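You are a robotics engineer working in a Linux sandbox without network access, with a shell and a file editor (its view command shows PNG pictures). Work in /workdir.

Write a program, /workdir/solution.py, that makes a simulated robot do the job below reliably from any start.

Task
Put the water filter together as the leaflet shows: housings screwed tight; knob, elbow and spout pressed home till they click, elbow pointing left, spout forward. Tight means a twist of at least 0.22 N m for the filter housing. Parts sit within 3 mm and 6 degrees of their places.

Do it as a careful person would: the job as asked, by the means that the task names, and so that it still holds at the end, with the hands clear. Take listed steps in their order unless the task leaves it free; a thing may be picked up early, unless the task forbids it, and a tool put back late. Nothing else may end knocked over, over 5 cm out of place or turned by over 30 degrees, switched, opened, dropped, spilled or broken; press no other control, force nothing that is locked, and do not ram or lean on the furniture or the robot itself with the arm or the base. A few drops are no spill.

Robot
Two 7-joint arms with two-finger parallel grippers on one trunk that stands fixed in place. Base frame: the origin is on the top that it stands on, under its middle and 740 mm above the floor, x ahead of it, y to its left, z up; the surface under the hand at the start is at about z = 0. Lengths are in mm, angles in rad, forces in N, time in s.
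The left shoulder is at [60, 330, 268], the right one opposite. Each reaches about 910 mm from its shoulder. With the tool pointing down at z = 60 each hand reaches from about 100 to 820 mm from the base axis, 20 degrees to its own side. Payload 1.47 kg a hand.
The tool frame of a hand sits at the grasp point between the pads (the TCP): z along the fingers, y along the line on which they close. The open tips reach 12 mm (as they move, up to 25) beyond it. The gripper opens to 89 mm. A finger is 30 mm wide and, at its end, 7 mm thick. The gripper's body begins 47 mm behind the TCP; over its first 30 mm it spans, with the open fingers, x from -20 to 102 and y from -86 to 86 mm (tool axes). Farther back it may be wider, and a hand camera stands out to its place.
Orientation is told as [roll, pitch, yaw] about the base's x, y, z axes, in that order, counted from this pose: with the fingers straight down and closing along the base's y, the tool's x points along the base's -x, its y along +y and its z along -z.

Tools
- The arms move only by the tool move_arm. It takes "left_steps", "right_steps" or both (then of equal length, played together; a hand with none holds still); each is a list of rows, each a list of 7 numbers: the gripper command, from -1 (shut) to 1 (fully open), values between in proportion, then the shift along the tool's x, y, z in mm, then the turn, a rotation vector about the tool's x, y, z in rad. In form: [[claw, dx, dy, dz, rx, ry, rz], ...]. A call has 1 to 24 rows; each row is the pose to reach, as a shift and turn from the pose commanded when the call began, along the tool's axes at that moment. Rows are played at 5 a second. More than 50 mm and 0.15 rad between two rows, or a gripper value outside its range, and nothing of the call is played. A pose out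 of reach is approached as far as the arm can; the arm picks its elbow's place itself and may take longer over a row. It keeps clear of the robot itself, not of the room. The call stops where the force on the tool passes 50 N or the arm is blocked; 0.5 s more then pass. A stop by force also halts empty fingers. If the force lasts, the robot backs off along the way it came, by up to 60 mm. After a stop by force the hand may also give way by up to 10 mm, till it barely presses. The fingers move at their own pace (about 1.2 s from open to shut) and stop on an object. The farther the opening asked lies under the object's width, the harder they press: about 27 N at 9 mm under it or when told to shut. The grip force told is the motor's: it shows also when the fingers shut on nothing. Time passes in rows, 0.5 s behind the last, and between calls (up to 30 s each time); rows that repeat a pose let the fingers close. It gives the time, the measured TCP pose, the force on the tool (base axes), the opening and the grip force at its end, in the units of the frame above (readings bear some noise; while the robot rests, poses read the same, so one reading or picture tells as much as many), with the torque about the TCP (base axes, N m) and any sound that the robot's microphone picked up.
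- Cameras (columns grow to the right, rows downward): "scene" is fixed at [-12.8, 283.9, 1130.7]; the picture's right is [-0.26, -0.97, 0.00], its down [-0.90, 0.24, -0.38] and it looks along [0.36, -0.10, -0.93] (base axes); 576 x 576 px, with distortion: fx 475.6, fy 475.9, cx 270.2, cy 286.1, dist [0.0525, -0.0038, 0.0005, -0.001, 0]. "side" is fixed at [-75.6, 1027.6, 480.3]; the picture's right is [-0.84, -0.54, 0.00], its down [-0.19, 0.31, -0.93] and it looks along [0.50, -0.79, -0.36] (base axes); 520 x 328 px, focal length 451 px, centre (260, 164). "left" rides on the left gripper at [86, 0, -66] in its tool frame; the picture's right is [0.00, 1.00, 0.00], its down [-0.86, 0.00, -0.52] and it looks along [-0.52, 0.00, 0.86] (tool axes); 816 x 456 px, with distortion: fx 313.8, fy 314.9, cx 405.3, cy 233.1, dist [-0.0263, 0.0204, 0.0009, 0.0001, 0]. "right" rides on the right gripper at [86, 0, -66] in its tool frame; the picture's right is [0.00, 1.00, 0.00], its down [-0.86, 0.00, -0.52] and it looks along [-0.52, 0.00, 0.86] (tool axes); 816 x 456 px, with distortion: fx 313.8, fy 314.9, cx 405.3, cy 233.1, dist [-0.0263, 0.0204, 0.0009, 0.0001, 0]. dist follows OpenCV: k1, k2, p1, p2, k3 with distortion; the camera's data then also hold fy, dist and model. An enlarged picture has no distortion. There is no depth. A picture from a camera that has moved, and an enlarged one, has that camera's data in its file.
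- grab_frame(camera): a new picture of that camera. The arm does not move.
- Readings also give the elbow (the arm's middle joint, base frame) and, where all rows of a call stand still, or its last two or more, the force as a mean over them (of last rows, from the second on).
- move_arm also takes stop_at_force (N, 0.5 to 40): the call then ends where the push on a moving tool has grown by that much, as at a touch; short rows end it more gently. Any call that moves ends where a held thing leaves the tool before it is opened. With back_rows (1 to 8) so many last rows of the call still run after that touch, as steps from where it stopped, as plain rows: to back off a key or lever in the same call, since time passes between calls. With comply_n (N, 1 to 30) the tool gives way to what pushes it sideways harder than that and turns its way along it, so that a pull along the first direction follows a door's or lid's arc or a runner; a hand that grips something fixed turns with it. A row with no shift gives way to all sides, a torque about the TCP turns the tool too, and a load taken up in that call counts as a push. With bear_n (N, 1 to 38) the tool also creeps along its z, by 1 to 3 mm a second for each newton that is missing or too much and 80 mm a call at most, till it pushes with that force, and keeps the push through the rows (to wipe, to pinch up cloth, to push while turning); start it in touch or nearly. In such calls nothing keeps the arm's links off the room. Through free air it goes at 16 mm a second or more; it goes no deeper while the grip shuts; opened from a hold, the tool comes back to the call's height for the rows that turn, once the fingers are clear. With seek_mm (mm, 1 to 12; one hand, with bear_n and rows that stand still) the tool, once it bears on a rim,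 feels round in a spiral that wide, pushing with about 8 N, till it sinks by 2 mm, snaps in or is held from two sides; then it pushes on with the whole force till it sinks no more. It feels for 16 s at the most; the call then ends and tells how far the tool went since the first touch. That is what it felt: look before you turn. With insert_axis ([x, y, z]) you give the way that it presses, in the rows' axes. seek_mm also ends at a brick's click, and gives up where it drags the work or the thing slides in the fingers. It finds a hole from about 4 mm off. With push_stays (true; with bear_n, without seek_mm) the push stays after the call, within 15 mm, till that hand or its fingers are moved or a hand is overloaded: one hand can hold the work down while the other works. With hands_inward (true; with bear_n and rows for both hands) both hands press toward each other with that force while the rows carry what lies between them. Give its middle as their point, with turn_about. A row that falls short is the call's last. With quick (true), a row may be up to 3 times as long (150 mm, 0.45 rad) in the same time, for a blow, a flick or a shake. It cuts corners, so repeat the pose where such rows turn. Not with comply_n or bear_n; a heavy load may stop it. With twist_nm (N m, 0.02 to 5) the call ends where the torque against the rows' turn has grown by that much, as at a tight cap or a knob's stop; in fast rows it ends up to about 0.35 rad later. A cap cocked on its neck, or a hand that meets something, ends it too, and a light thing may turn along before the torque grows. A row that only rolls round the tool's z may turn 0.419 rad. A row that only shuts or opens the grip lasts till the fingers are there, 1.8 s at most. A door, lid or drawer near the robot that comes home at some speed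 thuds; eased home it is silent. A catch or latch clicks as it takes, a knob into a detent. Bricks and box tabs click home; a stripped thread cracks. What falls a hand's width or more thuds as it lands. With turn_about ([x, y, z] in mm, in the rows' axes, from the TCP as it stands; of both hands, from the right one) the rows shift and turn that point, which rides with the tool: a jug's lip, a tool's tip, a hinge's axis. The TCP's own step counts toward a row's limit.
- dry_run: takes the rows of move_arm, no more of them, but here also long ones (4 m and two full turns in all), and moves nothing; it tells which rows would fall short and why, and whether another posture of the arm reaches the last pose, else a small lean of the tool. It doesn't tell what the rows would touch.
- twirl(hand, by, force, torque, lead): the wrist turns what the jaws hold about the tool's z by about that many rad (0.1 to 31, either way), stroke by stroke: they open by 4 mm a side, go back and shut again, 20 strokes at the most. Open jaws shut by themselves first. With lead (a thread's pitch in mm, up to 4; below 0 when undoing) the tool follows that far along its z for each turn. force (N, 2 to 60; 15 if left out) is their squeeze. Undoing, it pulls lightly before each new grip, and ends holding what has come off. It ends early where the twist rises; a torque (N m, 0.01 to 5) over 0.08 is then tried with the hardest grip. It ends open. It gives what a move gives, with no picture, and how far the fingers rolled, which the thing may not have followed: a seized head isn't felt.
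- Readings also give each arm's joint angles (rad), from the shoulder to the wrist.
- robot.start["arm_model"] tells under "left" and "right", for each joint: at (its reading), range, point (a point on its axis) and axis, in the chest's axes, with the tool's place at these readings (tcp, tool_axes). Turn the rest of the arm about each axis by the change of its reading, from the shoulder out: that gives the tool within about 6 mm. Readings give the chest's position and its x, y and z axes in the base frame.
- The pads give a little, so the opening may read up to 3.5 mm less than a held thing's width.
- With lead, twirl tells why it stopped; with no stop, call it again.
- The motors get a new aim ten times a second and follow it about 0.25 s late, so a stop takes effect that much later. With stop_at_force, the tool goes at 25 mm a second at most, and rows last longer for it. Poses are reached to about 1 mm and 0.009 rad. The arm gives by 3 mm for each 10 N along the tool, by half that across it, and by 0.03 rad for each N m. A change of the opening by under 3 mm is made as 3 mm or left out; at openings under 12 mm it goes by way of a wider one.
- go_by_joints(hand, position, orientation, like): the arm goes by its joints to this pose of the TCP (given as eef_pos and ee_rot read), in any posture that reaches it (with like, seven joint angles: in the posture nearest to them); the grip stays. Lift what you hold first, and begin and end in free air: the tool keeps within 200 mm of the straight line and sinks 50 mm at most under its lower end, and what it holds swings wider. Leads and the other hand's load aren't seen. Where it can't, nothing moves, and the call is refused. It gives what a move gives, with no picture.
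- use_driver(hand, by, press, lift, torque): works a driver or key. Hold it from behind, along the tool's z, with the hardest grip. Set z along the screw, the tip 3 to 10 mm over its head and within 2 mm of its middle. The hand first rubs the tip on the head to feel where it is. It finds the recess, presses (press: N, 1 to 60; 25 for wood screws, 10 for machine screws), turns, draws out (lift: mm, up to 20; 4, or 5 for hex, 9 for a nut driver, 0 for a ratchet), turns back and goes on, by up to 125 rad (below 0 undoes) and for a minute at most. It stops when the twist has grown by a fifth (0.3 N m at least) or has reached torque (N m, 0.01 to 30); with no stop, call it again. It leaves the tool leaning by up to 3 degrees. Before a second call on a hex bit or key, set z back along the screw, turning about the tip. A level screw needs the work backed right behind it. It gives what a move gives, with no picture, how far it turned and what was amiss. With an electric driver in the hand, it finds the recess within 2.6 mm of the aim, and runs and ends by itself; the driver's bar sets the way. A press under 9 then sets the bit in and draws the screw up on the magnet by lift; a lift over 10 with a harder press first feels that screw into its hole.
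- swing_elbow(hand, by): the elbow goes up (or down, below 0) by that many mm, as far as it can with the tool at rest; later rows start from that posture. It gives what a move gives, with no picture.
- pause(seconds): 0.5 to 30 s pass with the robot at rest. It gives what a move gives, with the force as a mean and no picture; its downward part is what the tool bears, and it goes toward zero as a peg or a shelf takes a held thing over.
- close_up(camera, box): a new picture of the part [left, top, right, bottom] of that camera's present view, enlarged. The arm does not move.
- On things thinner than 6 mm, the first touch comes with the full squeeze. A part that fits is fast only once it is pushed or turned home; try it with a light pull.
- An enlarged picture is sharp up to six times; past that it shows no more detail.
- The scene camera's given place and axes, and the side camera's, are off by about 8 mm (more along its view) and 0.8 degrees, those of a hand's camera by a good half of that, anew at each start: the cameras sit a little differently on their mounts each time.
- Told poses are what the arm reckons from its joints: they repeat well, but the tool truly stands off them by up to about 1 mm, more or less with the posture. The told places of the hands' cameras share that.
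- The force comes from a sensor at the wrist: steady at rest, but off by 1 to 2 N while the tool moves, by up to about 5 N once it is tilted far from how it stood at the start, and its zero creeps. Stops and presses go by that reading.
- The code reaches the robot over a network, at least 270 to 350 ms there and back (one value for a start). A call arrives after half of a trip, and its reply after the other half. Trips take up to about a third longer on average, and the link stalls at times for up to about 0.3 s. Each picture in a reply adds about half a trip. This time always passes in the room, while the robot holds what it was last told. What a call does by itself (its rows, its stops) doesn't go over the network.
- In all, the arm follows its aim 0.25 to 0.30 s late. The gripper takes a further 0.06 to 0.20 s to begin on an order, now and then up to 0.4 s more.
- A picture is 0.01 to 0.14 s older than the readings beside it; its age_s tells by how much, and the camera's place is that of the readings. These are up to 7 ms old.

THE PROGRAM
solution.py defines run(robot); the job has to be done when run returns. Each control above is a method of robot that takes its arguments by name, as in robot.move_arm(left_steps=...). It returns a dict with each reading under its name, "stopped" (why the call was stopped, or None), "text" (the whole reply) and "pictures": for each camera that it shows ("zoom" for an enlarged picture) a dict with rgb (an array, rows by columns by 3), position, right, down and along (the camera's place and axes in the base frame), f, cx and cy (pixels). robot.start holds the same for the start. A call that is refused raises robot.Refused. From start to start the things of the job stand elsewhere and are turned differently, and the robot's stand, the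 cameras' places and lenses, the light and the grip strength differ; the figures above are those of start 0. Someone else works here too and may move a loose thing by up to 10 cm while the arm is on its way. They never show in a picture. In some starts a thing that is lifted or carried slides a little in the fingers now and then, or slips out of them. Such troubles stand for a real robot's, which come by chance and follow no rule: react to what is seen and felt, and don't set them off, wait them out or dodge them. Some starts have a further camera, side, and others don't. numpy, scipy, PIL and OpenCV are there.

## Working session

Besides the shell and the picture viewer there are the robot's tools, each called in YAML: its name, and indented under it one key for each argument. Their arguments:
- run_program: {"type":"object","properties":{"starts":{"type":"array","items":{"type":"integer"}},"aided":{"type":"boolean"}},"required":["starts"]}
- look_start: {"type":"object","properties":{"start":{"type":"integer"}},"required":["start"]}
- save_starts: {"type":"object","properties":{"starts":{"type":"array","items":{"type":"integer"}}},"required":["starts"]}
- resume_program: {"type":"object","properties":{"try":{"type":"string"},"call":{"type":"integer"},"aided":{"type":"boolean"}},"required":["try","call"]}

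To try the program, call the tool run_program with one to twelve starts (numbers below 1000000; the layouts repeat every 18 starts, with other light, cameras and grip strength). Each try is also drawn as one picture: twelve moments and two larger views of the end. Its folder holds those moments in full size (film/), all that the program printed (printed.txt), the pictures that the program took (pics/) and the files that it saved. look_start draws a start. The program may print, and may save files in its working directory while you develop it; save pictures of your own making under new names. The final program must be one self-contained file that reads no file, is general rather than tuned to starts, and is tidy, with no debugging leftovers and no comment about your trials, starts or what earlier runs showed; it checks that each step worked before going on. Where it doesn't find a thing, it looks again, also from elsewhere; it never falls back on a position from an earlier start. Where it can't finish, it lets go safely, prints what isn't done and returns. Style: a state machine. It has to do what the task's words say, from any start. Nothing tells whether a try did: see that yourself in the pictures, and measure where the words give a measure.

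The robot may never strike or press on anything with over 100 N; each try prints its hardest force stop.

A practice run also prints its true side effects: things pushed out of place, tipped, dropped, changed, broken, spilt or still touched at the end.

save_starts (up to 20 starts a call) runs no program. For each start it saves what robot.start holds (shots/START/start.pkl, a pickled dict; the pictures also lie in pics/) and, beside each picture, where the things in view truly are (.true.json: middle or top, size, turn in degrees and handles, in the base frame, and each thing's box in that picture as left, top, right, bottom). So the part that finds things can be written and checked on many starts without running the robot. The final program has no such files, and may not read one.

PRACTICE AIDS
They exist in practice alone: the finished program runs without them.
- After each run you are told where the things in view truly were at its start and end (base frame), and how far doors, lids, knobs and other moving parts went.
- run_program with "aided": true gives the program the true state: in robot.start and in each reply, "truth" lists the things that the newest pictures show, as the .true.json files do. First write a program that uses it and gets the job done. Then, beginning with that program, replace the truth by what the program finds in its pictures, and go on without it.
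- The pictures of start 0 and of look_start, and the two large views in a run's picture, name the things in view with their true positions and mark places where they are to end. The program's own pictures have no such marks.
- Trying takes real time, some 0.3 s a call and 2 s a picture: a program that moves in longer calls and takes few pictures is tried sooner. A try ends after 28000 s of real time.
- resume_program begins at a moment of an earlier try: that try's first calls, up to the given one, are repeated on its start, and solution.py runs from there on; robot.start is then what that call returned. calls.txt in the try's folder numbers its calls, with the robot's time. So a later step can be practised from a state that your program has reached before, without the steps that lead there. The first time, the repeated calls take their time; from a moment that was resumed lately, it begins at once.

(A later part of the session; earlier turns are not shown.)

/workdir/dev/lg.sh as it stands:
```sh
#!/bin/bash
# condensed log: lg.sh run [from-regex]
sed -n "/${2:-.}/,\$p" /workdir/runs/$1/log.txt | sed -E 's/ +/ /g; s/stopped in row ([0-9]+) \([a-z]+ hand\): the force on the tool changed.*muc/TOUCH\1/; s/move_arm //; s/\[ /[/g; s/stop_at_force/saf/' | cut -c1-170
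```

resume_program:
  try: "029_start180"
  call: 115
  aided: true

```text
start 180: the program crashed; ended at 235 s after 7 calls; force stops 0; side effects: none; picture: runs/030_start180/film.png
truly, at the start (base frame, mm): water filter base middle [492.0, 80.0, 31.0], turned 93.0 degrees; rubber seal middle [234.0, 473.0, 15.0], turned 0.0 degrees; sediment cartridge middle [434.0, 364.0, 47.0], turned 0.0 degrees; rubber seal middle [334.0, 473.0, 15.0], turned 0.0 degrees; carbon cartridge middle [269.0, 348.0, 47.0], turned -118.0 degrees; rubber seal middle [434.0, 474.0, 15.0], turned 0.0 degrees; mineral cartridge middle [334.0, 364.0, 47.0], turned 0.0 degrees; filter housing middle [265.0, -288.0, 32.0], turned -20.0 degrees; filter housing middle [354.0, -187.0, 57.0], turned -1.0 degrees; filter housing middle [454.0, -189.0, 57.0], turned -1.0 degrees; filter spout middle [451.0, -315.0, 88.0], turned -2.0 degrees; inlet elbow middle [351.0, -290.0, 28.0], turned 89.0 degrees; flow knob middle [89.0, -187.0, 9.0], turned 145.0 degrees; cartridge tray middle [334.0, 419.0, 6.0], turned -90.0 degrees; water filter leaflet middle [630.0, 507.0, 133.0], turned -88.0 degrees; housing tray middle [353.0, -242.0, 10.0], turned -91.0 degrees
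truly, at the end (base frame, mm): water filter base middle [492.0, 80.0, 31.0], turned 93.0 degrees; rubber seal middle [234.0, 473.0, 15.0], turned 0.0 degrees; sediment cartridge middle [434.0, 364.0, 47.0], turned 0.0 degrees; rubber seal middle [334.0, 473.0, 15.0], turned 0.0 degrees; carbon cartridge middle [269.0, 348.0, 47.0], turned -118.0 degrees; rubber seal middle [434.0, 474.0, 15.0], turned 0.0 degrees; mineral cartridge middle [334.0, 364.0, 47.0], turned 0.0 degrees; filter housing middle [265.0, -288.0, 32.0], turned -20.0 degrees; filter housing middle [354.0, -187.0, 57.0], turned -1.0 degrees; filter housing middle [454.0, -189.0, 57.0], turned -1.0 degrees; filter spout middle [451.0, -315.0, 88.0], turned -2.0 degrees; inlet elbow middle [351.0, -290.0, 28.0], turned 89.0 degrees; flow knob middle [537.0, 125.0, 45.0], turned -143.0 degrees; cartridge tray middle [334.0, 419.0, 6.0], turned -90.0 degrees; water filter leaflet middle [630.0, 507.0, 133.0], turned -88.0 degrees; housing tray middle [353.0, -242.0, 10.0], turned -91.0 degrees
Traceback (most recent call last):
  File "solution.py", line 2250, in run
    try: _run(robot)
         ~~~~^^^^^^^
  File "solution.py", line 2259, in _run
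    if EXP: return EXP(job)
                   ~~~^^^^^
  File "solution.py", line 2274, in EXP
    print(job.on_press()); print(job.on_release())
                                 ~~~~~~~~~~~~~~^^
  File "solution.py", line 2242, in g
    _save(self,st); r=f(self)
                      ~^^^^^^
  File "solution.py", line 2043, in on_release
    self.let_go()
    ~~~~~~~~~~~^^
  File "solution.py", line 1676, in let_go
    self.go(backed(self.arm.aim, self.grip.way_out(self.part.kind)), step=12)
    ~~~~~~~^^^^^^^^^^^^^^^^^^^^^^^^^^^^^^^^^^^^^^^^^^^^^^^^^^^^^^^^^^^^^^^^^^
  File "solution.py", line 1599, in go
    raise Setback(f"the {self.arm.name} arm falls short")
solmod.Setback: the right arm falls short
```

```bash
cd /workdir/runs/030_start180; grep -v '^     #' log.txt | cut -c1-520
```

```text
[115 t221 cpu0] PRESS right knob
CALL 8 [-1.   5.   0.   9.3  0.   0.   0. ] {'stop_at_force': 5} aim [527.1 131.9  80.3]
t: 223.6 left_eef_pos: [105.4, 707.0, 399.5] left_ee_rot: [0.002, 0.0, -1.69] left_wrist_force: [-0.1, 0.2, -0.2] left_torque: [-0.03, -0.02, 0.0] left_opening: 88.9 left_gripper_force: 0.0 left_joint angles: [-1.395, -0.304, -0.047, 1.857, -0.01, 1.588, 0.014] left_elbow: [51.0, 293.0, 563.0] right_eef_pos: [528.0, 131.8, 70.2] right_ee_rot: [-0.002, -0.49, -0.732] right_wrist_force: [1.4, 0.2, 0.4] right_torque: [0.05, -0.05, 0.03] right_opening: 24.4 right_gripper_force: 27.7 right_joint angles: [0.93, 0.864, -0
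CALL 9 [-1.   5.   0.   9.4  0.   0.   0. ] {'stop_at_force': 17} aim [527.1 131.9  69.7]
t: 226.3 left_eef_pos: [105.3, 707.0, 399.6] left_ee_rot: [0.004, 0.0, -1.69] left_wrist_force: [0.0, 0.1, -0.2] left_torque: [-0.01, 0.0, 0.0] left_opening: 88.9 left_gripper_force: 0.0 left_joint angles: [-1.395, -0.304, -0.047, 1.857, -0.01, 1.588, 0.014] left_elbow: [51.0, 293.0, 563.0] right_eef_pos: [528.3, 132.5, 67.5] right_ee_rot: [0.003, -0.497, -0.736] right_wrist_force: [-2.8, -4.6, 12.7] right_torque: [-0.15, -0.01, -0.07] right_opening: 24.4 right_gripper_force: 27.5 right_joint angles: [0.934, 0.871,
CALL 1 [-1.  -2.2 -1.  -4.1  0.   0.   0. ] {} aim [527.1 131.9  59.1]
t: 227.4 left_eef_pos: [105.4, 707.0, 399.5] left_ee_rot: [0.004, 0.0, -1.69] left_wrist_force: [0.4, 0.1, -0.2] left_torque: [-0.02, 0.05, 0.0] left_opening: 88.9 left_gripper_force: 0.1 left_joint angles: [-1.395, -0.304, -0.047, 1.857, -0.01, 1.588, 0.014] left_elbow: [51.0, 293.0, 563.0] right_eef_pos: [528.0, 132.2, 67.7] right_ee_rot: [0.007, -0.494, -0.735] right_wrist_force: [1.3, -0.2, 6.0] right_torque: [0.0, -0.05, 0.0] right_opening: 24.4 right_gripper_force: 27.9 right_joint angles: [0.932, 0.864, -0.0
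CALL 10 [-1.   5.6 -0.1 10.4  0.   0.   0. ] {'stop_at_force': 24} aim [528.  132.2  67.7]
t: 230.3 left_eef_pos: [105.3, 707.0, 399.6] left_ee_rot: [0.004, 0.0, -1.69] left_wrist_force: [0.2, 0.1, 0.0] left_torque: [-0.01, 0.02, 0.0] left_opening: 88.9 left_gripper_force: 0.1 left_joint angles: [-1.395, -0.304, -0.047, 1.857, -0.01, 1.588, 0.014] left_elbow: [51.0, 293.0, 563.0] right_eef_pos: [528.3, 132.1, 66.1] right_ee_rot: [0.007, -0.503, -0.74] right_wrist_force: [-5.4, -7.7, 21.0] right_torque: [-0.29, -0.03, -0.05] right_opening: 24.4 right_gripper_force: 28.3 right_joint angles: [0.937, 0.873, 
CALL 1 [-1.  -2.7 -1.5 -5.   0.   0.   0. ] {} aim [528.  132.2  55.9]
t: 231.3 left_eef_pos: [105.3, 707.0, 399.6] left_ee_rot: [0.004, 0.0, -1.69] left_wrist_force: [0.2, 0.2, -0.1] left_torque: [-0.03, 0.03, -0.01] left_opening: 88.9 left_gripper_force: 0.0 left_joint angles: [-1.395, -0.304, -0.047, 1.857, -0.01, 1.588, 0.014] left_elbow: [51.0, 293.0, 563.0] right_eef_pos: [528.2, 131.9, 66.1] right_ee_rot: [0.01, -0.499, -0.738] right_wrist_force: [1.3, -1.1, 10.6] right_torque: [-0.13, -0.12, 0.0] right_opening: 24.4 right_gripper_force: 28.2 right_joint angles: [0.934, 0.867, 
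State.RELEASE
[120 t231 cpu0] RELEASE right knob
CALL 1 [-0.1  0.   0.   0.   0.   0.   0. ] {} aim [528.2 131.9  66.1]
t: 233.0 left_eef_pos: [105.4, 707.0, 399.5] left_ee_rot: [0.002, 0.0, -1.69] left_wrist_force: [0.1, 0.2, -0.2] left_mean force: [0.14, 0.22, -0.07] left_torque: [-0.02, 0.01, 0.0] left_opening: 88.9 left_gripper_force: 0.1 left_joint angles: [-1.395, -0.304, -0.047, 1.857, -0.01, 1.588, 0.014] left_elbow: [51.0, 293.0, 563.0] right_eef_pos: [528.1, 131.9, 65.9] right_ee_rot: [0.01, -0.501, -0.737] right_wrist_force: [-0.1, -0.2, 0.4] right_mean force: [-0.03, -0.18, 0.49] right_torque: [0.04, -0.01, 0.01] right_o
CALL 3 [ -0.1   0.    0.  -28.    0.    0.    0. ] {} aim [528.2 131.9  66.1]
t: 234.5 left_eef_pos: [105.4, 707.0, 399.5] left_ee_rot: [0.002, 0.0, -1.69] left_wrist_force: [0.1, 0.4, -0.1] left_torque: [-0.06, 0.01, -0.01] left_opening: 88.9 left_gripper_force: 0.1 left_joint angles: [-1.395, -0.304, -0.047, 1.857, -0.01, 1.588, 0.014] left_elbow: [51.0, 293.0, 563.0] right_eef_pos: [515.3, 139.5, 82.9] right_ee_rot: [0.0, -0.492, -0.731] right_wrist_force: [-0.3, -0.3, 0.3] right_torque: [0.05, -0.04, 0.02] right_opening: 38.7 right_gripper_force: 0.0 right_joint angles: [0.949, 0.841, 0.
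```

```bash
cd /workdir/dev; ./lg.sh 029_start189 | awk '/^\[4[3-9][0-9] /{p=1} p' | head -75
```

```text
[432 t785 cpu78] RELEASE right housing
[435 t790 cpu78] VERIFY right housing
 fit 71 find_again m0.81 n419 moved [-0.7 1.2 -0.6] [0.2 0. 0.4] -> [500.1 -7.2 -0.6] [-0.2 0.1 -161.1]
 fit 72 find_again m0.58 n88 moved [-0. 0.2 1.1] [-0.1 -0.3 -0. ] -> [585.1 6.9 89.6] [0.1 0.3 -131.1]
 fit 73 find_again m0.51 n79 moved [0.2 0.2 -1.8] [-0.2 0.1 -0. ] -> [585.3 7.1 87.8] [179.8 -0.1 48.9]
 true [585. 6. 89.] y87.0 t0 d[0.1 0.9 0.6]
[439 t793 cpu78] INSPECT right housing
[439 t793 cpu78] CHOOSE right housing
 chose right housing [322.4 -222.2 2.9] [-0.1 -0.7 -30. ] grip cost 3.0 rise 64.0
[439 t793 cpu83] APPROACH right housing
 fit 74 find_again m0.48 n44 moved [0. -0.5 -0.3] [0.1 0.1 -0. ] -> [321.9 -222.3 55.1] [-0.1 -0.6 -30. ]
 true [321. -222. 57.] y3.0 t0 d[0.9 -0.3 -1.9]
 fit 75 find_again m0.54 n55 moved [-0.4 0.5 0.5] [0.6 0.9 -0. ] -> [321.5 -221.8 55.6] [-0. 0.5 -30. ]
 true [321. -222. 57.] y3.0 t0 d[0.5 0.2 -1.4]
[446 t808 cpu83] GRIP right housing
 #448 {'saf': 6} at [323.6 -224.1 84.3] op 69.6 F[0.6 0.4 -0.5] T[-0.04, 0.13, 0.01] 
[451 t818 cpu83] CARRY right housing
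 to base [504.7 -20.6 35.9] [-0.2 -0. -176.1]
[452 t823 cpu83] ALIGN right housing
 fit 76 find_again m0.63 n173 moved [1. -0.2 0.9] [0.1 -0. 0.3] -> [501.1 -7.3 0.9] [-0.1 0.1 -160.8]
 fit 77 measure_hold m0.56 n76 moved [0.8 0.1 0.4] [0.1 -0.1 -0. ] -> [506. -20.3 259.1] [-0.5 0. -176. ]
 #457 {'saf': 6} at [501.7 -21.1 225.1] op 55.9 F[0.6 0. -0.8] T[-0.03, 0.1, -0.02] 
 fit 78 find_again m0.63 n162 moved [-0.2 -0.1 1.2] [0.2 -0. -0.2] -> [501. -7.5 1.2] [-0.2 0.1 -161. ]
 fit 79 measure_hold m0.49 n68 moved [-0.1 -0. -0.2] [-0.1 -0. 0. ] -> [505.1 -20.9 216.3] [0.1 0.2 -176. ]
 #462 {'saf': 6} at [501.8 -21.7 218.2] op 55.9 F[1. -0.1 -1. ] T[-0.01, 0.17, 0.0] 
[462 t835 cpu84] SCREW right housing
 #463 {'saf': 5} at [502. -22.3 139.2] op 55.9 F[0.9 -0.1 -0.9] T[-0.01, 0.15, 0.0] 
 #464 {'saf': 5} at [502.4 -22. 127.7] op 55.9 F[0.9 0.1 -0.8] T[-0.03, 0.14, -0.01] 
 #465 {'saf': 4} at [501.7 -21.4 123.9] op 55.9 F[0.4 0.2 0.1] T[-0.03, 0.15, 0.01] TOUCH6 
[467 t848 cpu84] CHOOSE right housing
 chose right housing [505.4 -21.3 42.9] [-0.1 0.2 -131. ] grip cost 0.0 rise 42.0
[467 t848 cpu84] APPROACH right housing
 fit 80 find_again m0.58 n88 moved [-0.1 0.9 0.1] [0.1 -0.3 -0. ] -> [505.3 -20.6 95.5] [0.1 0.5 -130.9]
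 true [505. -21. 96.] y-143.0 t0 d[0.3 0.4 -0.5]
 fit 81 find_again m0.66 n97 moved [-0.2 -0.3 0.1] [0. 0.2 0. ] -> [505.1 -20.9 95.6] [-0.1 0.4 -131. ]
 true [505. -21. 96.] y-143.0 t0 d[0.1 0.1 -0.4]
[474 t856 cpu84] GRIP right housing
 #476 {'saf': 6} at [505.3 -21.5 139.9] op 70.0 F[0.6 0.1 -0.4] T[-0.02, 0.1, -0.02] 
[477 t863 cpu84] SCREW right housing
 #478 {'saf': 4} at [504.9 -21.2 140.2] op 54.8 F[0.5 0.2 0.2] T[0.02, 0.09, 0.0] TOUCH4 
 #482 {'bear_n': 4, 'twist_nm': 0.1} at [505. -21.2 139.6] op 54.8 F[-3. -2. 4.9] T[-0.04, -0.15, 0.01] 
 #486 {'bear_n': 4, 'twist_nm': 0.1} at [506. -21.7 136.3] op 55.9 F[-2.9 -3.2 5.8] T[-0.05, 0.16, 0.02] 
 #490 {'bear_n': 4, 'twist_nm': 0.1} at [506.1 -21.7 136.3] op 55.2 F[1.2 -6.2 5. ] T[0.04, -0.1, 0.0] 
 #494 {'bear_n': 4, 'twist_nm': 0.1} at [506.3 -21.8 136.2] op 55.6 F[2.3 -5.7 3.2] T[-0.28, 0.18, 0.01] 
 #498 {'bear_n': 4, 'twist_nm': 0.1} at [506.3 -21.8 137. ] op 55.2 F[2.4 -6.6 4.5] T[-0.23, -0.05, 0.02] 
 #502 {'bear_n': 4, 'twist_nm': 0.1} at [506.4 -21.7 135.7] op 54.8 F[7.3 -9.8 3.5] T[-0.23, 0.0, 0.02] 
 #506 {'bear_n': 4, 'twist_nm': 0.1} at [505.7 -21.5 134.8] op 54.8 F[6.4 -8.9 3.2] T[-0.22, 0.03, 0.01] 
 #510 {'bear_n': 4, 'twist_nm': 0.1} at [506.1 -21.5 133.9] op 54.8 F[7.6 -10.6 4.6] T[-0.13, 0.1, 0.01] 
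 #514 {'bear_n': 4, 'twist_nm': 0.1} at [504.8 -20.1 133.1] op 54.8 F[7. -10.7 4.6] T[-0.06, -0.02, 0.0] 
 #518 {'bear_n': 4, 'twist_nm': 0.1} at [505.3 -21. 132.1] op 55.9 F[6.9 -10.2 3.2] T[-0.02, 0.01, 0.02] 
 #522 {'bear_n': 4, 'twist_nm': 0.1} at [505.4 -21. 131.7] op 55.9 F[8. -10.9 3.6] T[-0.12, 0.01, 0.01] 
 #526 {'bear_n': 4, 'twist_nm': 0.1} at [504.9 -20. 132. ] op 54.8 F[6.2 -11.3 4. ] T[-0.15, -0.01, 0.01] 
 #530 {'bear_n': 4, 'twist_nm': 0.1} at [504.4 -20.7 131.7] op 55.6 F[7.9 -9.9 2.4] T[-0.04, -0.17, 0.0] 
 #534 {'bear_n': 4, 'twist_nm': 0.1} at [504.5 -20.1 132.2] op 55.9 F[5.4 -11.1 3.8] T[-0.07, -0.04, 0.0] 
 #538 {'bear_n': 4, 'twist_nm': 0.1} at [505.8 -20.7 132.1] op 55.2 F[6.7 -10.8 4.7] T[-0.06, 0.0, 0.03] 
 #542 {'bear_n': 4, 'twist_nm': 0.1} at [505. -19.7 132.6] op 55.2 F[8.5 -8.6 3. ] T[-0.13, 0.24, 0.01] 
 #546 {'bear_n': 4, 'twist_nm': 0.1} at [504.5 -19.3 132.7] op 55.9 F[7.3 -12.2 4.9] T[-0.22, -0.08, -0.04] 
screw: the housing does not get tight
[546 t1034 cpu85] RECOVER right housing
recover: the right arm falls short
[548 t1037 cpu85] RECOVER right housing
[550 t1040 cpu85] SURVEY right housing
 survey 2 12 views
 found base [500.7 -6.8 0.9] [-0.2 0.2 -161.2] True T [499. -7. 31.] y-161.0 t0 d[1.6 -0.1 40.6]
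 found housing [504.8 -20.2 40.4] [-0. 0.3 -161.2] True T [504. -20. 93.] y-145.0 t0 d[0.6 -0.3 -0.1]
 found housing [221.7 -226.9 2.5] [0. -0.1 -0. ] True T [221. -226. 57.] y3.0 t0 d[0.6 -0.9 -2. ]
 found spout [426.6 -312. 18.7] [0.4 2. -87.5] True T [427. -343. 88.] y3.0 t2 d[0.5 0.4 -2.5]
 found elbow [325.5 -316.3 15.1] [-0.7 -0.1 -86.9] True T [326. -325. 28.] y93.0 t0 d[0.1 0. -4.9]
[591 t1105 cpu91] MAKE_ROOM right housing
[591 t1105 cpu91] INSPECT right housing
[591 t1105 cpu91] CHOOSE right housing
 chose left housing [504.8 -20.2 40.4] [-0.1 0.3 -131.2] grip cost 0.0 rise 42.0
[591 t1105 cpu92] APPROACH left housing
 fit 82 find_again m0.55 n84 moved [-0.5 -0.1 -0.1] [0.1 -0.3 -0. ] -> [504.2 -20.6 92.9] [0.1 0.5 -131.2]
 true [504. -20. 93.] y-145.0 t0 d[0.2 -0.6 -0.1]
```

```bash
cd /workdir/dev; for r in 180 185 189 196; do echo == $r; ./lg.sh 029_start$r | awk '/release: the right arm falls short/{p=1} p' | grep -E "survey [0-9]|found (spout|elbow|knob)|closely|^[a-z]" | cut -c1-125 | head -44; done
```

```text
== 180
release: the right arm falls short
 survey 2 3 views
 found knob [-15.8 -331.3 -0.2] [0. 0. -0.] False T [537. 125. 45.] y-143.0 t0 d[-552.8 -456.3 -36.2]
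 found elbow [350.7 -281.8 20.1] [0.2 -0.3 -92.1] True T [351. -290. 28.] y89.0 t0 d[-0.7 -0.4 0.1]
 closely 12 knob False [-15.8 -331.3 -0.2] [0. 0. -0.] -> [-15.8 -331.3 -0.2] [0. 0. -0.] true [537. 125. 45.] y-143.0 t0 d[-
inspect: the knob is not where it was
 survey 3 3 views
 found knob [-22.8 -326.6 26.9] [-9.6 82.6 70. ] False T [537. 125. 45.] y-143.0 t0 d[-558.2 -442.9 -17. ]
 closely 13 knob True [-22.8 -326.6 26.9] [-9.6 82.6 70. ] -> [-11.4 -349.9 26. ] [-179.8 89.5 -125.1] true [537. 125. 45.] y
choose: there is no room to take the knob
 survey 4 3 views
 found knob [71.7 -457.7 17.3] [10.1 83.6 101.2] False T [537. 125. 45.] y-143.0 t0 d[-465.5 -573.8 -26.8]
 found elbow [350.6 -282. 19.6] [0.2 -0.3 -91.9] True T [351. -290. 28.] y89.0 t0 d[-0.7 -0.7 -0.3]
 closely 14 knob True [71.7 -457.7 17.3] [10.1 83.6 101.2] -> [102. -466.9 0.4] [-5.7 72.9 171. ] true [537. 125. 45.] y-143.
choose: there is no room to take the knob
 survey 5 3 views
 found knob [-61.2 -433. 5.1] [-178.1 89.8 1.2] False T [537. 125. 45.] y-143.0 t0 d[-607.2 -557.9 -40. ]
 found elbow [350.1 -282.3 18.7] [0.1 -0.5 -91.7] True T [351. -290. 28.] y89.0 t0 d[-1.1 -0.9 -1.2]
 closely 15 knob True [-61.2 -433. 5.1] [-178.1 89.8 1.2] -> [-62.1 -433.7 -6.1] [0.7 87.5 -180. ] true [537. 125. 45.] y-143
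choose: there is no room to take the knob
 survey 6 2 views
 found knob [-16.7 -329.8 12.7] [179.2 89.9 -82.6] False T [537. 125. 45.] y-143.0 t0 d[-554.9 -445.9 -32.3]
 closely 16 knob False [-16.7 -329.8 12.7] [179.2 89.9 -82.6] -> [-16.7 -329.8 12.7] [179.2 89.9 -82.6] true [537. 125. 45.] 
inspect: the knob is not where it was
 survey 7 3 views
 found knob [205.3 -140.5 20.9] [-3.7 87.7 109.7] False T [537. 125. 45.] y-143.0 t0 d[-335.3 -257.2 -23.7]
 closely 17 knob False [205.3 -140.5 20.9] [-3.7 87.7 109.7] -> [205.3 -140.5 20.9] [-3.7 87.7 109.7] true [537. 125. 45.] y-
inspect: the knob is not where it was
 survey 8 3 views
 found knob [495.7 -25.8 44.7] [0. 90. 100.3] False T [537. 125. 45.] y-143.0 t0 d[-42.9 -141.9 -0.3]
 found elbow [351.6 -281.2 20.4] [-0.4 -0. -92.7] True T [351. -290. 28.] y89.0 t0 d[0.2 0.1 0.4]
 closely 18 knob False [495.7 -25.8 44.7] [0. 90. 100.3] -> [495.7 -25.8 44.7] [0. 90. 100.3] true [537. 125. 45.] y-143.0 t0
inspect: the knob is not where it was
 survey 9 3 views
 found knob [537. 123. 39.1] [-0. -0.1 93.1] False T [537. 125. 45.] y-143.0 t0 d[0. -2. 3.1]
 found elbow [351.4 -281.4 20.2] [-0.4 0.1 -92.5] True T [351. -290. 28.] y89.0 t0 d[0.1 -0.1 0.2]
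 closely 19 knob True [537. 123. 39.1] [-0. -0.1 93.1] -> [537. 124.7 37.2] [-0.7 0.4 93.1] true [537. 125. 45.] y-143.0 t0 d
 closely 68 housing True [247.3 -335.7 33.2] [3.1 89.8 73.1] -> [246.9 -337.5 32.7] [174.4 89.9 -115.8] true [265. -288. 32.]
release: the right arm falls short
 survey 10 3 views
 found spout [197.9 -273.1 13.2] [90.8 -2.7 178.8] False T [495. 226. 117.] y94.0 t0 d[-323.8 -430.7 -103.4]
 closely 113 spout False [197.9 -273.1 13.2] [90.8 -2.7 178.8] -> [197.9 -273.1 13.2] [90.8 -2.7 178.8] true [495. 226. 117.]
inspect: the spout is not where it was
 survey 11 3 views
== 185
release: the right arm falls short
 survey 4 3 views
 found spout [251.6 -785.7 7. ] [-89.6 -0.1 90.1] False T [615. -307. 117.] y-27.0 t0 d[-431.3 -450.5 -109.4]
 closely 123 spout False [251.6 -785.7 7. ] [-89.6 -0.1 90.1] -> [251.6 -785.7 7. ] [-89.6 -0.1 90.1] true [615. -307. 117.] 
inspect: the spout is not where it was
 survey 5 3 views
 found spout [203.9 -788.4 6.8] [89.7 -0.1 89.1] False T [615. -307. 117.] y-27.0 t0 d[-342.9 -454.2 -109.7]
 closely 124 spout False [203.9 -788.4 6.8] [89.7 -0.1 89.1] -> [203.9 -788.4 6.8] [89.7 -0.1 89.1] true [615. -307. 117.] y-
inspect: the spout is not where it was
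 survey 6 3 views
 found spout [323.8 -788.9 5.7] [-90.4 -0. 89.7] False T [615. -307. 117.] y-27.0 t0 d[-358.9 -453.3 -111.7]
 closely 125 spout False [323.8 -788.9 5.7] [-90.4 -0. 89.7] -> [323.8 -788.9 5.7] [-90.4 -0. 89.7] true [615. -307. 117.] y-
inspect: the spout is not where it was
 survey 7 3 views
 found spout [89.4 -800.8 6.2] [-89.9 -0.2 87.7] False T [615. -307. 117.] y-27.0 t0 d[-592.2 -462.9 -110.6]
 closely 126 spout True [89.4 -800.8 6.2] [-89.9 -0.2 87.7] -> [92.4 -803.5 -1. ] [-89. -9.6 86.6] true [615. -307. 117.] y-2
choose: there is no room to take the spout
 survey 8 3 views
 found spout [117.9 -788.7 6. ] [-90.3 0.1 89.8] False T [615. -307. 117.] y-27.0 t0 d[-564.7 -453.2 -111.4]
 closely 127 spout False [117.9 -788.7 6. ] [-90.3 0.1 89.8] -> [117.9 -788.7 6. ] [-90.3 0.1 89.8] true [615. -307. 117.] y-
inspect: the spout is not where it was
 survey 9 3 views
 found spout [136.5 -795.8 28.8] [-91.8 5. 89.5] False T [615. -307. 117.] y-27.0 t0 d[-546. -460.3 -92.8]
 closely 128 spout False [136.5 -795.8 28.8] [-91.8 5. 89.5] -> [136.5 -795.8 28.8] [-91.8 5. 89.5] true [615. -307. 117.] y-
inspect: the spout is not where it was
 survey 10 3 views
 found spout [183.7 -540.9 9.2] [-89.7 -0.1 179.9] False T [615. -307. 117.] y-27.0 t0 d[-459.6 -301.7 -107.4]
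 closely 129 spout False [183.7 -540.9 9.2] [-89.7 -0.1 179.9] -> [183.7 -540.9 9.2] [-89.7 -0.1 179.9] true [615. -307. 117.
inspect: the spout is not where it was
 survey 11 3 views
 found spout [133.2 -786.9 7.3] [-90.5 -0. 90.1] False T [615. -307. 117.] y-27.0 t0 d[-549.7 -451.8 -110.3]
 closely 130 spout True [133.2 -786.9 7.3] [-90.5 -0. 90.1] -> [134. -787.6 -3. ] [-88.6 -0.2 91. ] true [615. -307. 117.] y-
choose: there is no room to take the spout
 survey 12 3 views
 found spout [178.9 -650.1 4.9] [90. -0.2 177.3] False T [615. -307. 117.] y-27.0 t0 d[-461.1 -274.1 -112. ]
 closely 131 spout False [178.9 -650.1 4.9] [90. -0.2 177.3] -> [178.9 -650.1 4.9] [90. -0.2 177.3] true [615. -307. 117.] y-
inspect: the spout is not where it was
 survey 13 3 views
 found spout [76.3 -801.8 2.7] [89.7 -0.7 93.1] False T [615. -307. 117.] y-27.0 t0 d[-472.6 -463. -113.6]
 closely 132 spout False [76.3 -801.8 2.7] [89.7 -0.7 93.1] -> [76.3 -801.8 2.7] [89.7 -0.7 93.1] true [615. -307. 117.] y-27
inspect: the spout is not where it was
 survey 14 3 views
 found spout [225.4 -788.9 6. ] [-90.2 -0. 90.2] False T [615. -307. 117.] y-27.0 t0 d[-457.6 -453.9 -111.2]
 closely 133 spout True [225.4 -788.9 6. ] [-90.2 -0. 90.2] -> [237.4 -792.9 7.3] [-87. -0.6 91.1] true [615. -307. 117.] y-2
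== 189
release: the right arm falls short
 survey 3 3 views
 found spout [426. -313.4 19.7] [0.1 2.1 -87.1] True T [427. -343. 88.] y3.0 t2 d[0.4 -1. -1.5]
 found elbow [218.2 -459.3 6.4] [90.1 0.1 -86.9] False T [646. 31. 56.] y-162.0 t0 d[-435.3 -499.5 -49.6]
 closely 108 elbow False [218.2 -459.3 6.4] [90.1 0.1 -86.9] -> [218.2 -459.3 6.4] [90.1 0.1 -86.9] true [646. 31. 56.] y-162
inspect: the elbow is not where it was
 survey 4 3 views
 found spout [425.4 -312.7 20.1] [-1. 1. -86.] True T [427. -343. 88.] y3.0 t2 d[1.6 1. -0.7]
 found elbow [144.3 -313.6 10.6] [90. 0.1 -177.1] False T [646. 31. 56.] y-162.0 t0 d[-510.8 -337.1 -45.4]
 closely 109 elbow False [144.3 -313.6 10.6] [90. 0.1 -177.1] -> [144.3 -313.6 10.6] [90. 0.1 -177.1] true [646. 31. 56.] y-1
inspect: the elbow is not where it was
 survey 5 3 views
 found elbow [326.5 -73.3 16.4] [96.8 -5.6 10.3] False T [646. 31. 56.] y-162.0 t0 d[-309.4 -110.6 -39.6]
 closely 110 elbow False [326.5 -73.3 16.4] [96.8 -5.6 10.3] -> [326.5 -73.3 16.4] [96.8 -5.6 10.3] true [646. 31. 56.] y-162
inspect: the elbow is not where it was
 survey 6 3 views
 found elbow [118.5 -269.8 10.4] [90. 0.1 -132.4] False T [646. 31. 56.] y-162.0 t0 d[-539.3 -301.8 -45.6]
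 closely 111 elbow False [118.5 -269.8 10.4] [90. 0.1 -132.4] -> [118.5 -269.8 10.4] [90. 0.1 -132.4] true [646. 31. 56.] y-1
inspect: the elbow is not where it was
 survey 7 3 views
 found elbow [148.5 -348.1 10.5] [90. -0. -9.4] False T [646. 31. 56.] y-162.0 t0 d[-490.2 -388.5 -45.5]
 closely 112 elbow True [148.5 -348.1 10.5] [90. -0. -9.4] -> [155.5 -310.6 7.2] [-90.3 -2.9 173.4] true [646. 31. 56.] y-162
choose: there is no room to take the elbow
 survey 8 3 views
 found elbow [61.7 -30.3 10.4] [90. 0. 141.5] False T [646. 31. 56.] y-162.0 t0 d[-586.1 -49.6 -45.6]
 closely 113 elbow False [61.7 -30.3 10.4] [90. 0. 141.5] -> [61.7 -30.3 10.4] [90. 0. 141.5] true [646. 31. 56.] y-162.0 t0 
inspect: the elbow is not where it was
 survey 9 3 views
 found elbow [-17.6 -309.4 8. ] [90. 0. -50.6] False T [646. 31. 56.] y-162.0 t0 d[-664.3 -352.2 -48. ]
 closely 114 elbow False [-17.6 -309.4 8. ] [90. 0. -50.6] -> [-17.6 -309.4 8. ] [90. 0. -50.6] true [646. 31. 56.] y-162.0 t
inspect: the elbow is not where it was
 survey 10 3 views
 found elbow [154.4 -313.7 10. ] [-90.5 -3.9 -179.6] False T [646. 31. 56.] y-162.0 t0 d[-500.3 -352.8 -45.5]
 closely 115 elbow False [154.4 -313.7 10. ] [-90.5 -3.9 -179.6] -> [154.4 -313.7 10. ] [-90.5 -3.9 -179.6] true [646. 31. 56
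inspect: the elbow is not where it was
 survey 11 3 views
 found elbow [306.9 -414.5 5.7] [89.9 -0.2 77.5] False T [646. 31. 56.] y-162.0 t0 d[-329.4 -438.7 -50.3]
 closely 116 elbow True [306.9 -414.5 5.7] [89.9 -0.2 77.5] -> [314.8 -406.9 10.8] [-98.6 2. 118. ] true [646. 31. 56.] y-162
choose: there is no room to take the elbow
 survey 12 3 views
 found spout [424.6 -312.3 19.4] [-1. 1.1 -88. ] True T [427. -343. 88.] y3.0 t2 d[-0.3 1.3 -1.3]
 found elbow [151.4 -268.6 9.9] [90. 0. -18.9] False T [646. 31. 56.] y-162.0 t0 d[-489. -310. -46.1]
 closely 117 elbow True [151.4 -268.6 9.9] [90. 0. -18.9] -> [151.1 -334.7 6. ] [91.4 -0.9 -179.9] true [646. 31. 56.] y-162.
choose: there is no room to take the elbow
== 196
release: the right arm falls short
 survey 4 3 views
 found spout [440.2 -323. 17.8] [0.1 0.6 -90.3] True T [440. -351. 88.] y0.0 t2 d[0. -0.9 -2.7]
 found elbow [-76.7 -378.1 9.7] [90.9 2. 90.9] False T [627. -36. 56.] y-178.0 t0 d[-695.8 -333.2 -46.8]
 closely 124 elbow False [-76.7 -378.1 9.7] [90.9 2. 90.9] -> [-76.7 -378.1 9.7] [90.9 2. 90.9] true [627. -36. 56.] y-178.0 
inspect: the elbow is not where it was
 survey 5 2 views
 found elbow [-8.9 -343.1 10.9] [90. 0. -177.2] False T [627. -36. 56.] y-178.0 t0 d[-645.1 -299.5 -45.1]
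 closely 125 elbow True [-8.9 -343.1 10.9] [90. 0. -177.2] -> [-27.5 -294.4 12.5] [96.6 -2.7 4.2] true [627. -36. 56.] y-178.
choose: there is no room to take the elbow
 survey 6 3 views
 found elbow [164.9 -352.1 9.4] [-89.9 -0. 20.6] False T [627. -36. 56.] y-178.0 t0 d[-456.7 -305.6 -46.6]
 closely 126 elbow False [164.9 -352.1 9.4] [-89.9 -0. 20.6] -> [164.9 -352.1 9.4] [-89.9 -0. 20.6] true [627. -36. 56.] y-17
inspect: the elbow is not where it was
 survey 7 3 views
 found elbow [61.7 -28.9 10.1] [90. 0. 139.2] False T [627. -36. 56.] y-178.0 t0 d[-566.7 18.9 -45.9]
 closely 127 elbow False [61.7 -28.9 10.1] [90. 0. 139.2] -> [61.7 -28.9 10.1] [90. 0. 139.2] true [627. -36. 56.] y-178.0 t0
inspect: the elbow is not where it was
 survey 8 3 views
 found elbow [146.7 -286. 9.9] [90.1 0. -71.3] False T [627. -36. 56.] y-178.0 t0 d[-485.1 -260.8 -46.1]
 closely 128 elbow False [146.7 -286. 9.9] [90.1 0. -71.3] -> [146.7 -286. 9.9] [90.1 0. -71.3] true [627. -36. 56.] y-178.0 
inspect: the elbow is not where it was
 survey 9 3 views
 found elbow [-17.2 -463.4 8.8] [-90. -0. -170.6] False T [627. -36. 56.] y-178.0 t0 d[-651.5 -436.8 -47.2]
 closely 129 elbow False [-17.2 -463.4 8.8] [-90. -0. -170.6] -> [-17.2 -463.4 8.8] [-90. -0. -170.6] true [627. -36. 56.] y-
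inspect: the elbow is not where it was
 survey 10 2 views
 found elbow [-34.3 -330.4 24.7] [91.3 0.5 22.2] False T [627. -36. 56.] y-178.0 t0 d[-650.2 -298.5 -31.6]
 closely 130 elbow False [-34.3 -330.4 24.7] [91.3 0.5 22.2] -> [-34.3 -330.4 24.7] [91.3 0.5 22.2] true [627. -36. 56.] y-17
inspect: the elbow is not where it was
 survey 11 3 views
 found elbow [108.3 -490.5 8.9] [-90. -0. -90.8] False T [627. -36. 56.] y-178.0 t0 d[-510.8 -463.3 -47.1]
 closely 131 elbow False [108.3 -490.5 8.9] [-90. -0. -90.8] -> [108.3 -490.5 8.9] [-90. -0. -90.8] true [627. -36. 56.] y-17
inspect: the elbow is not where it was
 survey 12 3 views
 found elbow [-91.7 -227. 6.7] [-90. -0. -89.7] False T [627. -36. 56.] y-178.0 t0 d[-710.7 -199.7 -49.3]
 closely 132 elbow False [-91.7 -227. 6.7] [-90. -0. -89.7] -> [-91.7 -227. 6.7] [-90. -0. -89.7] true [627. -36. 56.] y-178.
inspect: the elbow is not where it was
 survey 13 3 views
 found elbow [139.3 -519.8 14.9] [93.2 2. -174. ] False T [627. -36. 56.] y-178.0 t0 d[-497.2 -476.8 -41.8]
 closely 133 elbow False [139.3 -519.8 14.9] [93.2 2. -174. ] -> [139.3 -519.8 14.9] [93.2 2. -174. ] true [627. -36. 56.] y-
inspect: the elbow is not where it was
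 survey 14 3 views
 found elbow [-91.6 -288. 25.3] [-94.5 3.1 -84.5] False T [627. -36. 56.] y-178.0 t0 d[-709.9 -259.8 -31.8]
```

```bash
cd /workdir/dev; cat p2_outline.py p3_view.py
```

```text
# --------------------------------------------------------------------------------------
# Outlines. A feature maps the eye's place to edge points, their tangents and the
# directions in which its colour ends; a shape is a list of (colour, feature).
# --------------------------------------------------------------------------------------


def round_about(radius):
    angles = np.linspace(0, 2 * np.pi, int(np.clip(2 * radius, 20, 44)), endpoint=False)
    outward = np.c_[np.cos(angles), np.sin(angles), 0 * angles]
    return outward, np.cross(Z, outward)


def circle(centre, radius, facing=1):
    """A round edge on a face that looks up (facing 1) or down (facing -1)."""
    outward, tangent = round_about(radius)

    def feature(eye):
        count = len(outward) if (eye[2] - centre[2]) * facing > 0 else 0
        return centre + radius * outward[:count], tangent[:count], outward[:count]
    return feature


def rims(radius, low, high, side=1, faces=(-1, 1)):
    """The stretches of a cylinder's two rims that bound it (side 1) or its bore (side -1).

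    faces names the ends that are bare: -1 the lower one, 1 the upper one.
    """
    outward, tangent = round_about(radius)

    def feature(eye):
        found = []
        for height, facing in ((low, -1), (high, 1)):
            points = radius * outward + height * Z
            wall_seen = side * np.sum(outward * (eye - points), 1) > 0
            bounds = wall_seen != (facing in faces and (eye[2] - height) * facing > 0)
            found.append((points[bounds], tangent[bounds], side * outward[bounds] + facing * Z))
        return tuple(np.concatenate(column) for column in zip(*found))
    return feature


def ridges(profile):
    """The stretches of a convex turned body's ridges that bound it; the profile runs upward, as (radius, height)."""
    slopes = np.diff([(0, profile[0][1]), *profile, (0, profile[-1][1])], axis=0)
    outward, tangent = round_about(profile[0][0])
    normals = [rise * outward - spread * Z for spread, rise in unit(slopes)]

    def feature(eye):
        found = []
        for (radius, height), below, above in zip(profile, normals, normals[1:]):
            points = radius * outward + height * Z
            bounds = np.sum(below * (eye - points), 1) * np.sum(above * (eye - points), 1) < 0
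            found.append((points[bounds], tangent[bounds], (below + above)[bounds]))
        return tuple(np.concatenate(column) for column in zip(*found))
    return feature


def tube(path, radius):
    """Both flanks of a round rod along the path."""
    path = np.asarray(path, float)
    tangent = unit(np.gradient(path, axis=0))

    def feature(eye):
        sight = eye - path
        sight -= tangent * np.sum(sight * tangent, 1, keepdims=True)
        lean = np.minimum(radius / np.linalg.norm(sight, axis=1, keepdims=True), 1)
        across = np.cross(tangent, unit(sight)) * np.sqrt(1 - lean ** 2)
        outward = np.concatenate([lean * unit(sight) + across, lean * unit(sight) - across])
        return np.tile(path, (2, 1)) + radius * outward, np.tile(tangent, (2, 1)), outward
    return feature


def spaced(start, end, step=3.0):
    count = max(2, int(np.linalg.norm(np.subtract(end, start)) / step) + 1)
    return np.linspace(start, end, count)


def flanks(radius, low, high):
    return tube(spaced(low * Z, high * Z, max(2.0, (high - low) / 14)), radius)


def line(start, end, outward, step=3.0, seen_from=0):
    """A straight edge, if need be only as seen from outside (seen_from 1) or from inside (-1)."""
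    points = spaced(start, end, step)
    tangent, outward = (np.tile(unit(np.array(v, float)), (len(points), 1))
                        for v in (points[1] - points[0], outward))

    def feature(eye):
        count = 0 if seen_from * (eye - points[0]) @ outward[0] < 0 else len(points)
        return points[:count], tangent[:count], outward[:count]
    return feature


def oblong(centre, half_x, half_y, corner, **manner):
    """The four sides of a level rectangle, without its corners."""
    sides = []
    for outward, along, reach, length in ((X, Y, half_x, half_y), (Y, X, half_y, half_x)):
        for sign in (1, -1):
            middle, half = centre + sign * reach * outward, (length - corner) * along
            sides.append(line(middle - half, middle + half, sign * outward, **manner))
    return sides


def placed(pose, feature):
    back = inverse(pose)

    def moved(eye):
        points, tangent, outward = feature(apply(back, eye))
        return apply(pose, points), tangent @ pose[:3, :3].T, outward @ pose[:3, :3].T
    return moved


def drum(colour, radius, low, high, faces=(-1, 1)):
    return [(colour, rims(radius, low, high, faces=faces)), (colour, flanks(radius, low + 1, high - 1))]


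def moved_shape(pose, shape):
    return [(colour, placed(pose, feature)) for colour, feature in shape]


# --------------------------------------------------------------------------------------
# Pictures, and fitting a shape's pose to them
# --------------------------------------------------------------------------------------

# Colour: (how much of it a pixel has, the step in that measure that makes a clear edge)
COLOURS = {
    "blue": (lambda r, g, b: (b - r) / (r + g + b), 0.10),
    "red": (lambda r, g, b: (r - g) / (r + g + b), 0.12),
    "yellow": (lambda r, g, b: (np.minimum(r, g) - b) / (r + g + b), 0.09),
    "green": (lambda r, g, b: (g - np.maximum(r, b)) / (r + g + b), 0.06),
    "dark": (lambda r, g, b: -np.log(r + g + b), 0.25),
    "plain": (lambda r, g, b: -(np.abs(g - r) + np.abs(g - b)) / (r + g + b), 0.05),
    "any": (lambda r, g, b: np.log(np.dstack([r, g, b])), 0.10),
}


class View:
    """One picture with its camera's pose and the solids that cover parts of it."""

    STEPS = 400     # in a clear edge

    def __init__(self, picture, pose, covers=()):
        self.rgb = picture["rgb"]
        self.place(pose)
        self.focal = np.array([picture["f"], picture.get("fy", picture["f"])])
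        self.centre = np.array([picture["cx"], picture["cy"]])
        self.lens = np.array(picture.get("dist", np.zeros(5)), float)
        self.size = np.array(self.rgb.shape[1::-1])
        self.covers = list(covers)
        self._channels = {}

    def place(self, pose):
        self.pose, self.eye = pose, pose[:3, 3]

    def behind(self, solids):
        """The same view, with what these solids hide left out."""
        view = copy.copy(self)
        view.covers = [*self.covers, Solids(solids)]
        return view

    def channel(self, colour):
        """How much of the colour each pixel has, in small whole steps."""
        if colour not in self._channels:
            measure, clear_edge = COLOURS[colour]
            smooth = cv2.GaussianBlur(self.rgb.astype(np.float32), (0, 0), 0.9) + 10
            self._channels[colour] = (measure(*cv2.split(smooth)) * (self.STEPS / clear_edge)).astype(np.int16)
        return self._channels[colour]

    def project(self, points):
        local = (points - self.eye) @ self.pose[:3, :3]
        depth = np.maximum(local[..., 2], 1e-3)
        x, y = np.clip(local[..., 0] / depth, -3, 3), np.clip(local[..., 1] / depth, -3, 3)
        k1, k2, p1, p2, _ = self.lens
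        r2 = x * x + y * y
        gain = 1 + r2 * (k1 + r2 * k2)
        bent = np.stack([x * gain + 2 * p1 * x * y + p2 * (r2 + 2 * x * x),
                         y * gain + 2 * p2 * x * y + p1 * (r2 + 2 * y * y)], -1)
        return bent * self.focal + self.centre

    def shows(self, points, border=3):
        pixels = self.project(points)
        shown = np.all((pixels > border) & (pixels < self.size - 1 - border), -1)
        shown &= (points - self.eye) @ self.pose[:3, 2] > 20
        for cover in self.covers:
            shown[shown] = ~cover.hides(self.eye, points[shown])
        return shown

    def sample(self, colour, pixels):
        """How much of the colour there is at the pixels, in units of a clear edge."""
        pixels = pixels.astype(np.float32)
        return cv2.remap(self.channel(colour), pixels[..., 0], pixels[..., 1], cv2.INTER_LINEAR,
                         borderMode=cv2.BORDER_REPLICATE) / np.float32(self.STEPS)

    def contrast(self, colour, inside, outside):
        step = self.sample(colour, inside) - self.sample(colour, outside)
        return np.abs(step).max(-1) if colour == "any" else step


class Edges:
    """The edge points of one colour that a view should show of a shape at a pose."""

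    def __init__(self, view, colour, points, tangent, outward, pivot, axes):
        self.view, self.colour = view, colour
        self.pixels = view.project(points)
        along = unit(view.project(points + 0.1 * tangent) - self.pixels)
        normal = np.c_[along[:, 1], -along[:, 0]]
        across = unit(np.cross(tangent, view.eye - points))
        across *= np.sign(np.sum(across * outward, 1, keepdims=True))
        scale = np.sum(normal * (view.project(points + 0.1 * across) - self.pixels), 1) / 0.1
        self.along, self.normal = along, normal * np.sign(scale)[:, None]
        self.scale = np.abs(scale) + 1e-6
        moves = [np.broadcast_to(axis, points.shape) for axis in axes.T]
        moves += [np.cross(axis, points - pivot) for axis in axes.T]
        self.flow = np.stack([view.project(points + 1e-3 * move) - self.pixels
                              for move in moves], -1) / 1e-3

    def votes(self, steps, slack):
        """For each trial step of the pose, how many points lie on their edge within slack mm."""
        pixels = self.pixels + np.einsum("pij,sj->spi", self.flow, steps)
        gap = self.normal * np.maximum(slack * self.scale, 1.3)[:, None]
        return np.clip(self.view.contrast(self.colour, pixels - gap, pixels + gap), 0, 1).sum(1)

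    def nearest(self, reach):
        """Each point's way in pixels to the best edge within reach mm, and that edge's contrast."""
        span = np.maximum(reach * self.scale, 2.0)[:, None]
        grid = np.linspace(-1, 1, 25)
        pixels = self.pixels[:, None] + self.normal[:, None] * (span * grid)[..., None]
        gap = (self.normal * np.maximum(span / 10, 1.2))[:, None]
        contrast = sum(self.view.contrast(self.colour, pixels + aside - gap, pixels + aside + gap)
                       for aside in self.along[:, None] * np.array([-1.5, 0, 1.5])[:, None, None, None]) / 3
        before, here, after = contrast[:, :-2], contrast[:, 1:-1], contrast[:, 2:]
        merit = np.sqrt(np.clip(here, 0, 4)) * (1 - 0.6 * grid[1:-1] ** 2)
        merit[(here < before) | (here < after)] = 0
        rows, best = np.arange(len(here)), merit.argmax(1)
        before, here, after = before[rows, best], here[rows, best], after[rows, best]
        between = np.clip((after - before) / (2 * (2 * here - before - after) + 1e-9), -0.5, 0.5)
        offset = (grid[best + 1] + between * (grid[1] - grid[0])) * span[:, 0]
        return offset, np.where(merit[rows, best] > 0, here, 0)


def edges_of(shape, pose, views, axes):
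    found = []
    for view in views:
        eye, by_colour = apply(inverse(pose), view.eye), {}
        for colour, feature in shape:
            by_colour.setdefault(colour, []).append(feature(eye))
        for colour, pieces in by_colour.items():
            points, tangent, outward = (np.concatenate(column) @ pose[:3, :3].T
                                        for column in zip(*pieces))
            points += pose[:3, 3]
            shown = view.shows(points) & (np.abs(np.sum(tangent * unit(view.eye - points), 1)) < 0.975)
            if shown.any():
                found.append(Edges(view, colour, points[shown], tangent[shown], outward[shown],
                                   pose[:3, 3], axes))
    return found


@dataclass
class Fit:
    pose: np.ndarray
    support: float = 0.0        # the share of the expected edge points that were found
    count: int = 0              # how many were found
    expected: int = 0

    @property
    def merit(self):
        """The support, discounted where little of the shape was in view."""
        return self.support * self.count / (self.count + 15)


def likeness(shape, pose, views, slack):
    """A quick measure, from 0 to 1, of how well the views show a shape within slack mm of a pose."""
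    edges = edges_of(shape, pose, views, np.eye(3))
    return sum(e.votes(np.zeros((1, 6)), slack)[0] for e in edges) / (15 + sum(len(e.pixels) for e in edges))


TRIAL_STEPS = np.r_[np.zeros((1, 6)), 2 * qmc.Sobol(6, seed=1).random(1024) - 1]


def fit(shape, start, spread, views, axes=np.eye(3), grain=0.3):
    """Fit a pose that may lie off start by spread (three shifts, three turns, along axes).

    grain is how closely, in mm, the views can be expected to agree with the shape.
    """
    spread, total = np.maximum(spread, 1e-5), np.zeros(6)

    def pose():
        axes_now = Rotation.from_rotvec(axes @ total[3:]).as_matrix() @ start[:3, :3]
        return frame(start[:3, 3] + axes @ total[:3], axes_now)

    span = spread.astype(float)
    for _ in range(4):
        edges = edges_of(shape, pose(), views, axes)
        if not edges:
            return Fit(start)
        sweep = np.concatenate([np.abs(np.einsum("pi,pij->pj", e.normal, e.flow)) / e.scale[:, None]
                                for e in edges]).mean(0) * span
        slack = max(0.25 * np.linalg.norm(sweep), grain)
        steps = TRIAL_STEPS * span
        votes = sum(e.votes(steps, slack) for e in edges)
        total += steps[np.argmax(votes * (1 - 0.03 * np.sum(((total + steps) / spread) ** 2, 1)))]
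        span *= 0.45
        if slack <= 1.5 * grain:
            break

    for reach in np.maximum(np.array([2.5, 1.6, 1.0, 0.0, 0.0]) * slack, 3 * grain):
        edges = edges_of(shape, pose(), views, axes)
        if not edges:
            return Fit(start)
        offset, contrast = (np.concatenate(column) for column in zip(*(e.nearest(reach) for e in edges)))
        slope = np.concatenate([np.einsum("pi,pij->pj", e.normal, e.flow) for e in edges])
        noise = np.maximum(np.concatenate([e.scale for e in edges]) * reach / 3, 0.7)
        step = np.zeros(6)
        for _ in range(4):
            miss = (offset - slope @ step) / noise
            weight = np.clip(2 * contrast - 0.5, 0, 1) / (noise * (1 + miss ** 2)) ** 2
            stiffness = slope.T @ (weight[:, None] * slope) / 4 + np.diag(4 / spread ** 2)
            step = np.linalg.solve(stiffness, slope.T @ (weight * offset) / 4 - 4 * total / spread ** 2)
        total += step
    found = (np.abs(miss) < 1.5) & (contrast > 0.5)
    return Fit(pose(), found.mean(), int(found.sum()), len(found))


def standing_out(shape, found, views, grain):
    """How much more of a fitted shape the views show than of its like a little beside it.

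    That is next to nothing where a speckled surface or a long edge only mimics the shape.
    """
    def support(pose):
        hits = []
        for edges in edges_of(shape, pose, views, np.eye(3)):
            offset, contrast = edges.nearest(3 * grain)
            hits += [*(np.abs(offset) < 1.5 * np.maximum(edges.scale * grain, 0.7)) & (contrast > 0.5)]
        return sum(hits) / (len(hits) + 1)

    return found.support - max(support(frame(9 * turn(Z, angle)[:3, 0]) @ found.pose) for angle in all_round(12))


class Plan:
    """The table as seen from above, pieced together from several views."""

    CELL = 3.0

    def __init__(self, views, low, high):
        self.views, self.layers, self.sights = views, {}, {}
        ticks = [np.arange(start, end, 3 * self.CELL) for start, end in zip(low, high)]
        self.coarse = np.stack(np.meshgrid(*ticks, indexing="ij"), -1)
        self.grid = self.refined(self.coarse)

    @staticmethod
    def refined(values):
        return cv2.resize(values.astype(np.float32), None, fx=3, fy=3)

    def sight(self, view, height):
        """The coarse cells' pixels in a view, and the weight that the view has for them."""
        if (view, height) not in self.sights:
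            points = np.dstack([self.coarse, np.full(self.coarse.shape[:2], height)])
            weight = view.shows(points.reshape(-1, 3)).reshape(points.shape[:2]) * unit(view.eye - points)[..., 2] ** 4
            self.sights[view, height] = view.project(points), weight
        return self.sights[view, height]

    def layer(self, colour, height):
        """How much of the colour there is at this height, in units of a clear edge; nan where unseen."""
        if (colour, height) not in self.layers:
            total = weights = 0
            for view in self.views:
                pixels, weight = map(self.refined, self.sight(view, height))
                total += np.atleast_3d(view.sample(colour, pixels))[..., 0] * weight
                weights += weight
            self.layers[colour, height] = total / np.where(weights > 0.01, weights, np.nan)
        return self.layers[colour, height]

    def extent(self, colour):
        """The corners of the box round the wide stretches that have this colour."""
        amount = self.layer(colour, 0)
        mask = cv2.medianBlur((amount > 0.6 * np.nanpercentile(amount, 90)).astype(np.uint8), 5)
        rows, columns = (np.flatnonzero(mask.sum(axis) * self.CELL > 100) for axis in (1, 0))
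        return self.grid[rows[0], columns[0]], self.grid[rows[-1], columns[-1]]

    def matches(self, shape, rest, yaws):
        """Poses, each the rest turned by a yaw and shifted, where the shape's outline shows; the best first."""
        outline = []
        for colour, feature in shape:
            outline += [((colour, 10 * round(point[2] / 10)), point[:2], unit(way[:2]))
                        for point, tangent, way in zip(*placed(rest, feature)(5000 * Z + 1))
                        if np.hypot(*way[:2]) > 0.5 and abs(tangent[2]) < 0.9]
        outline = outline[::1 + len(outline) // 110]
        margin = int(max(np.hypot(*point) for _, point, _ in outline) / self.CELL) + 3
        layers = {key: np.pad(self.layer(*key), margin, mode="edge") for key in {key for key, _, _ in outline}}
        rows, columns = self.grid.shape[:2]
        best, best_yaw = np.zeros((2, rows, columns), np.float32)
        for yaw in yaws:
            score = np.zeros_like(best)
            for key, point, (x, y) in outline:
                cross = (point + 3.5 * np.array([(-x, -y), (x, y), (-y, x), (y, -x)])) @ turn(Z, yaw)[:2, :2].T
                inside, outside, before, after = (layers[key][i:i + rows, j:j + columns]
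                                                  for i, j in margin + np.rint(cross / self.CELL).astype(int))
                step = np.abs(inside - outside) if key[0] == "any" else inside - outside
                score += np.minimum(np.fmax(step - np.abs(before - after), 0), 1)
            best_yaw[score > best] = yaw
            best = np.maximum(best, score)
        peaks = np.argwhere((best == cv2.dilate(best, np.ones((9, 9)))) & (best > 0))
        for i, j in peaks[np.argsort(-best[tuple(peaks.T)])]:
            yield frame((*self.grid[i, j], 0)) @ turn(Z, best_yaw[i, j]) @ rest
```

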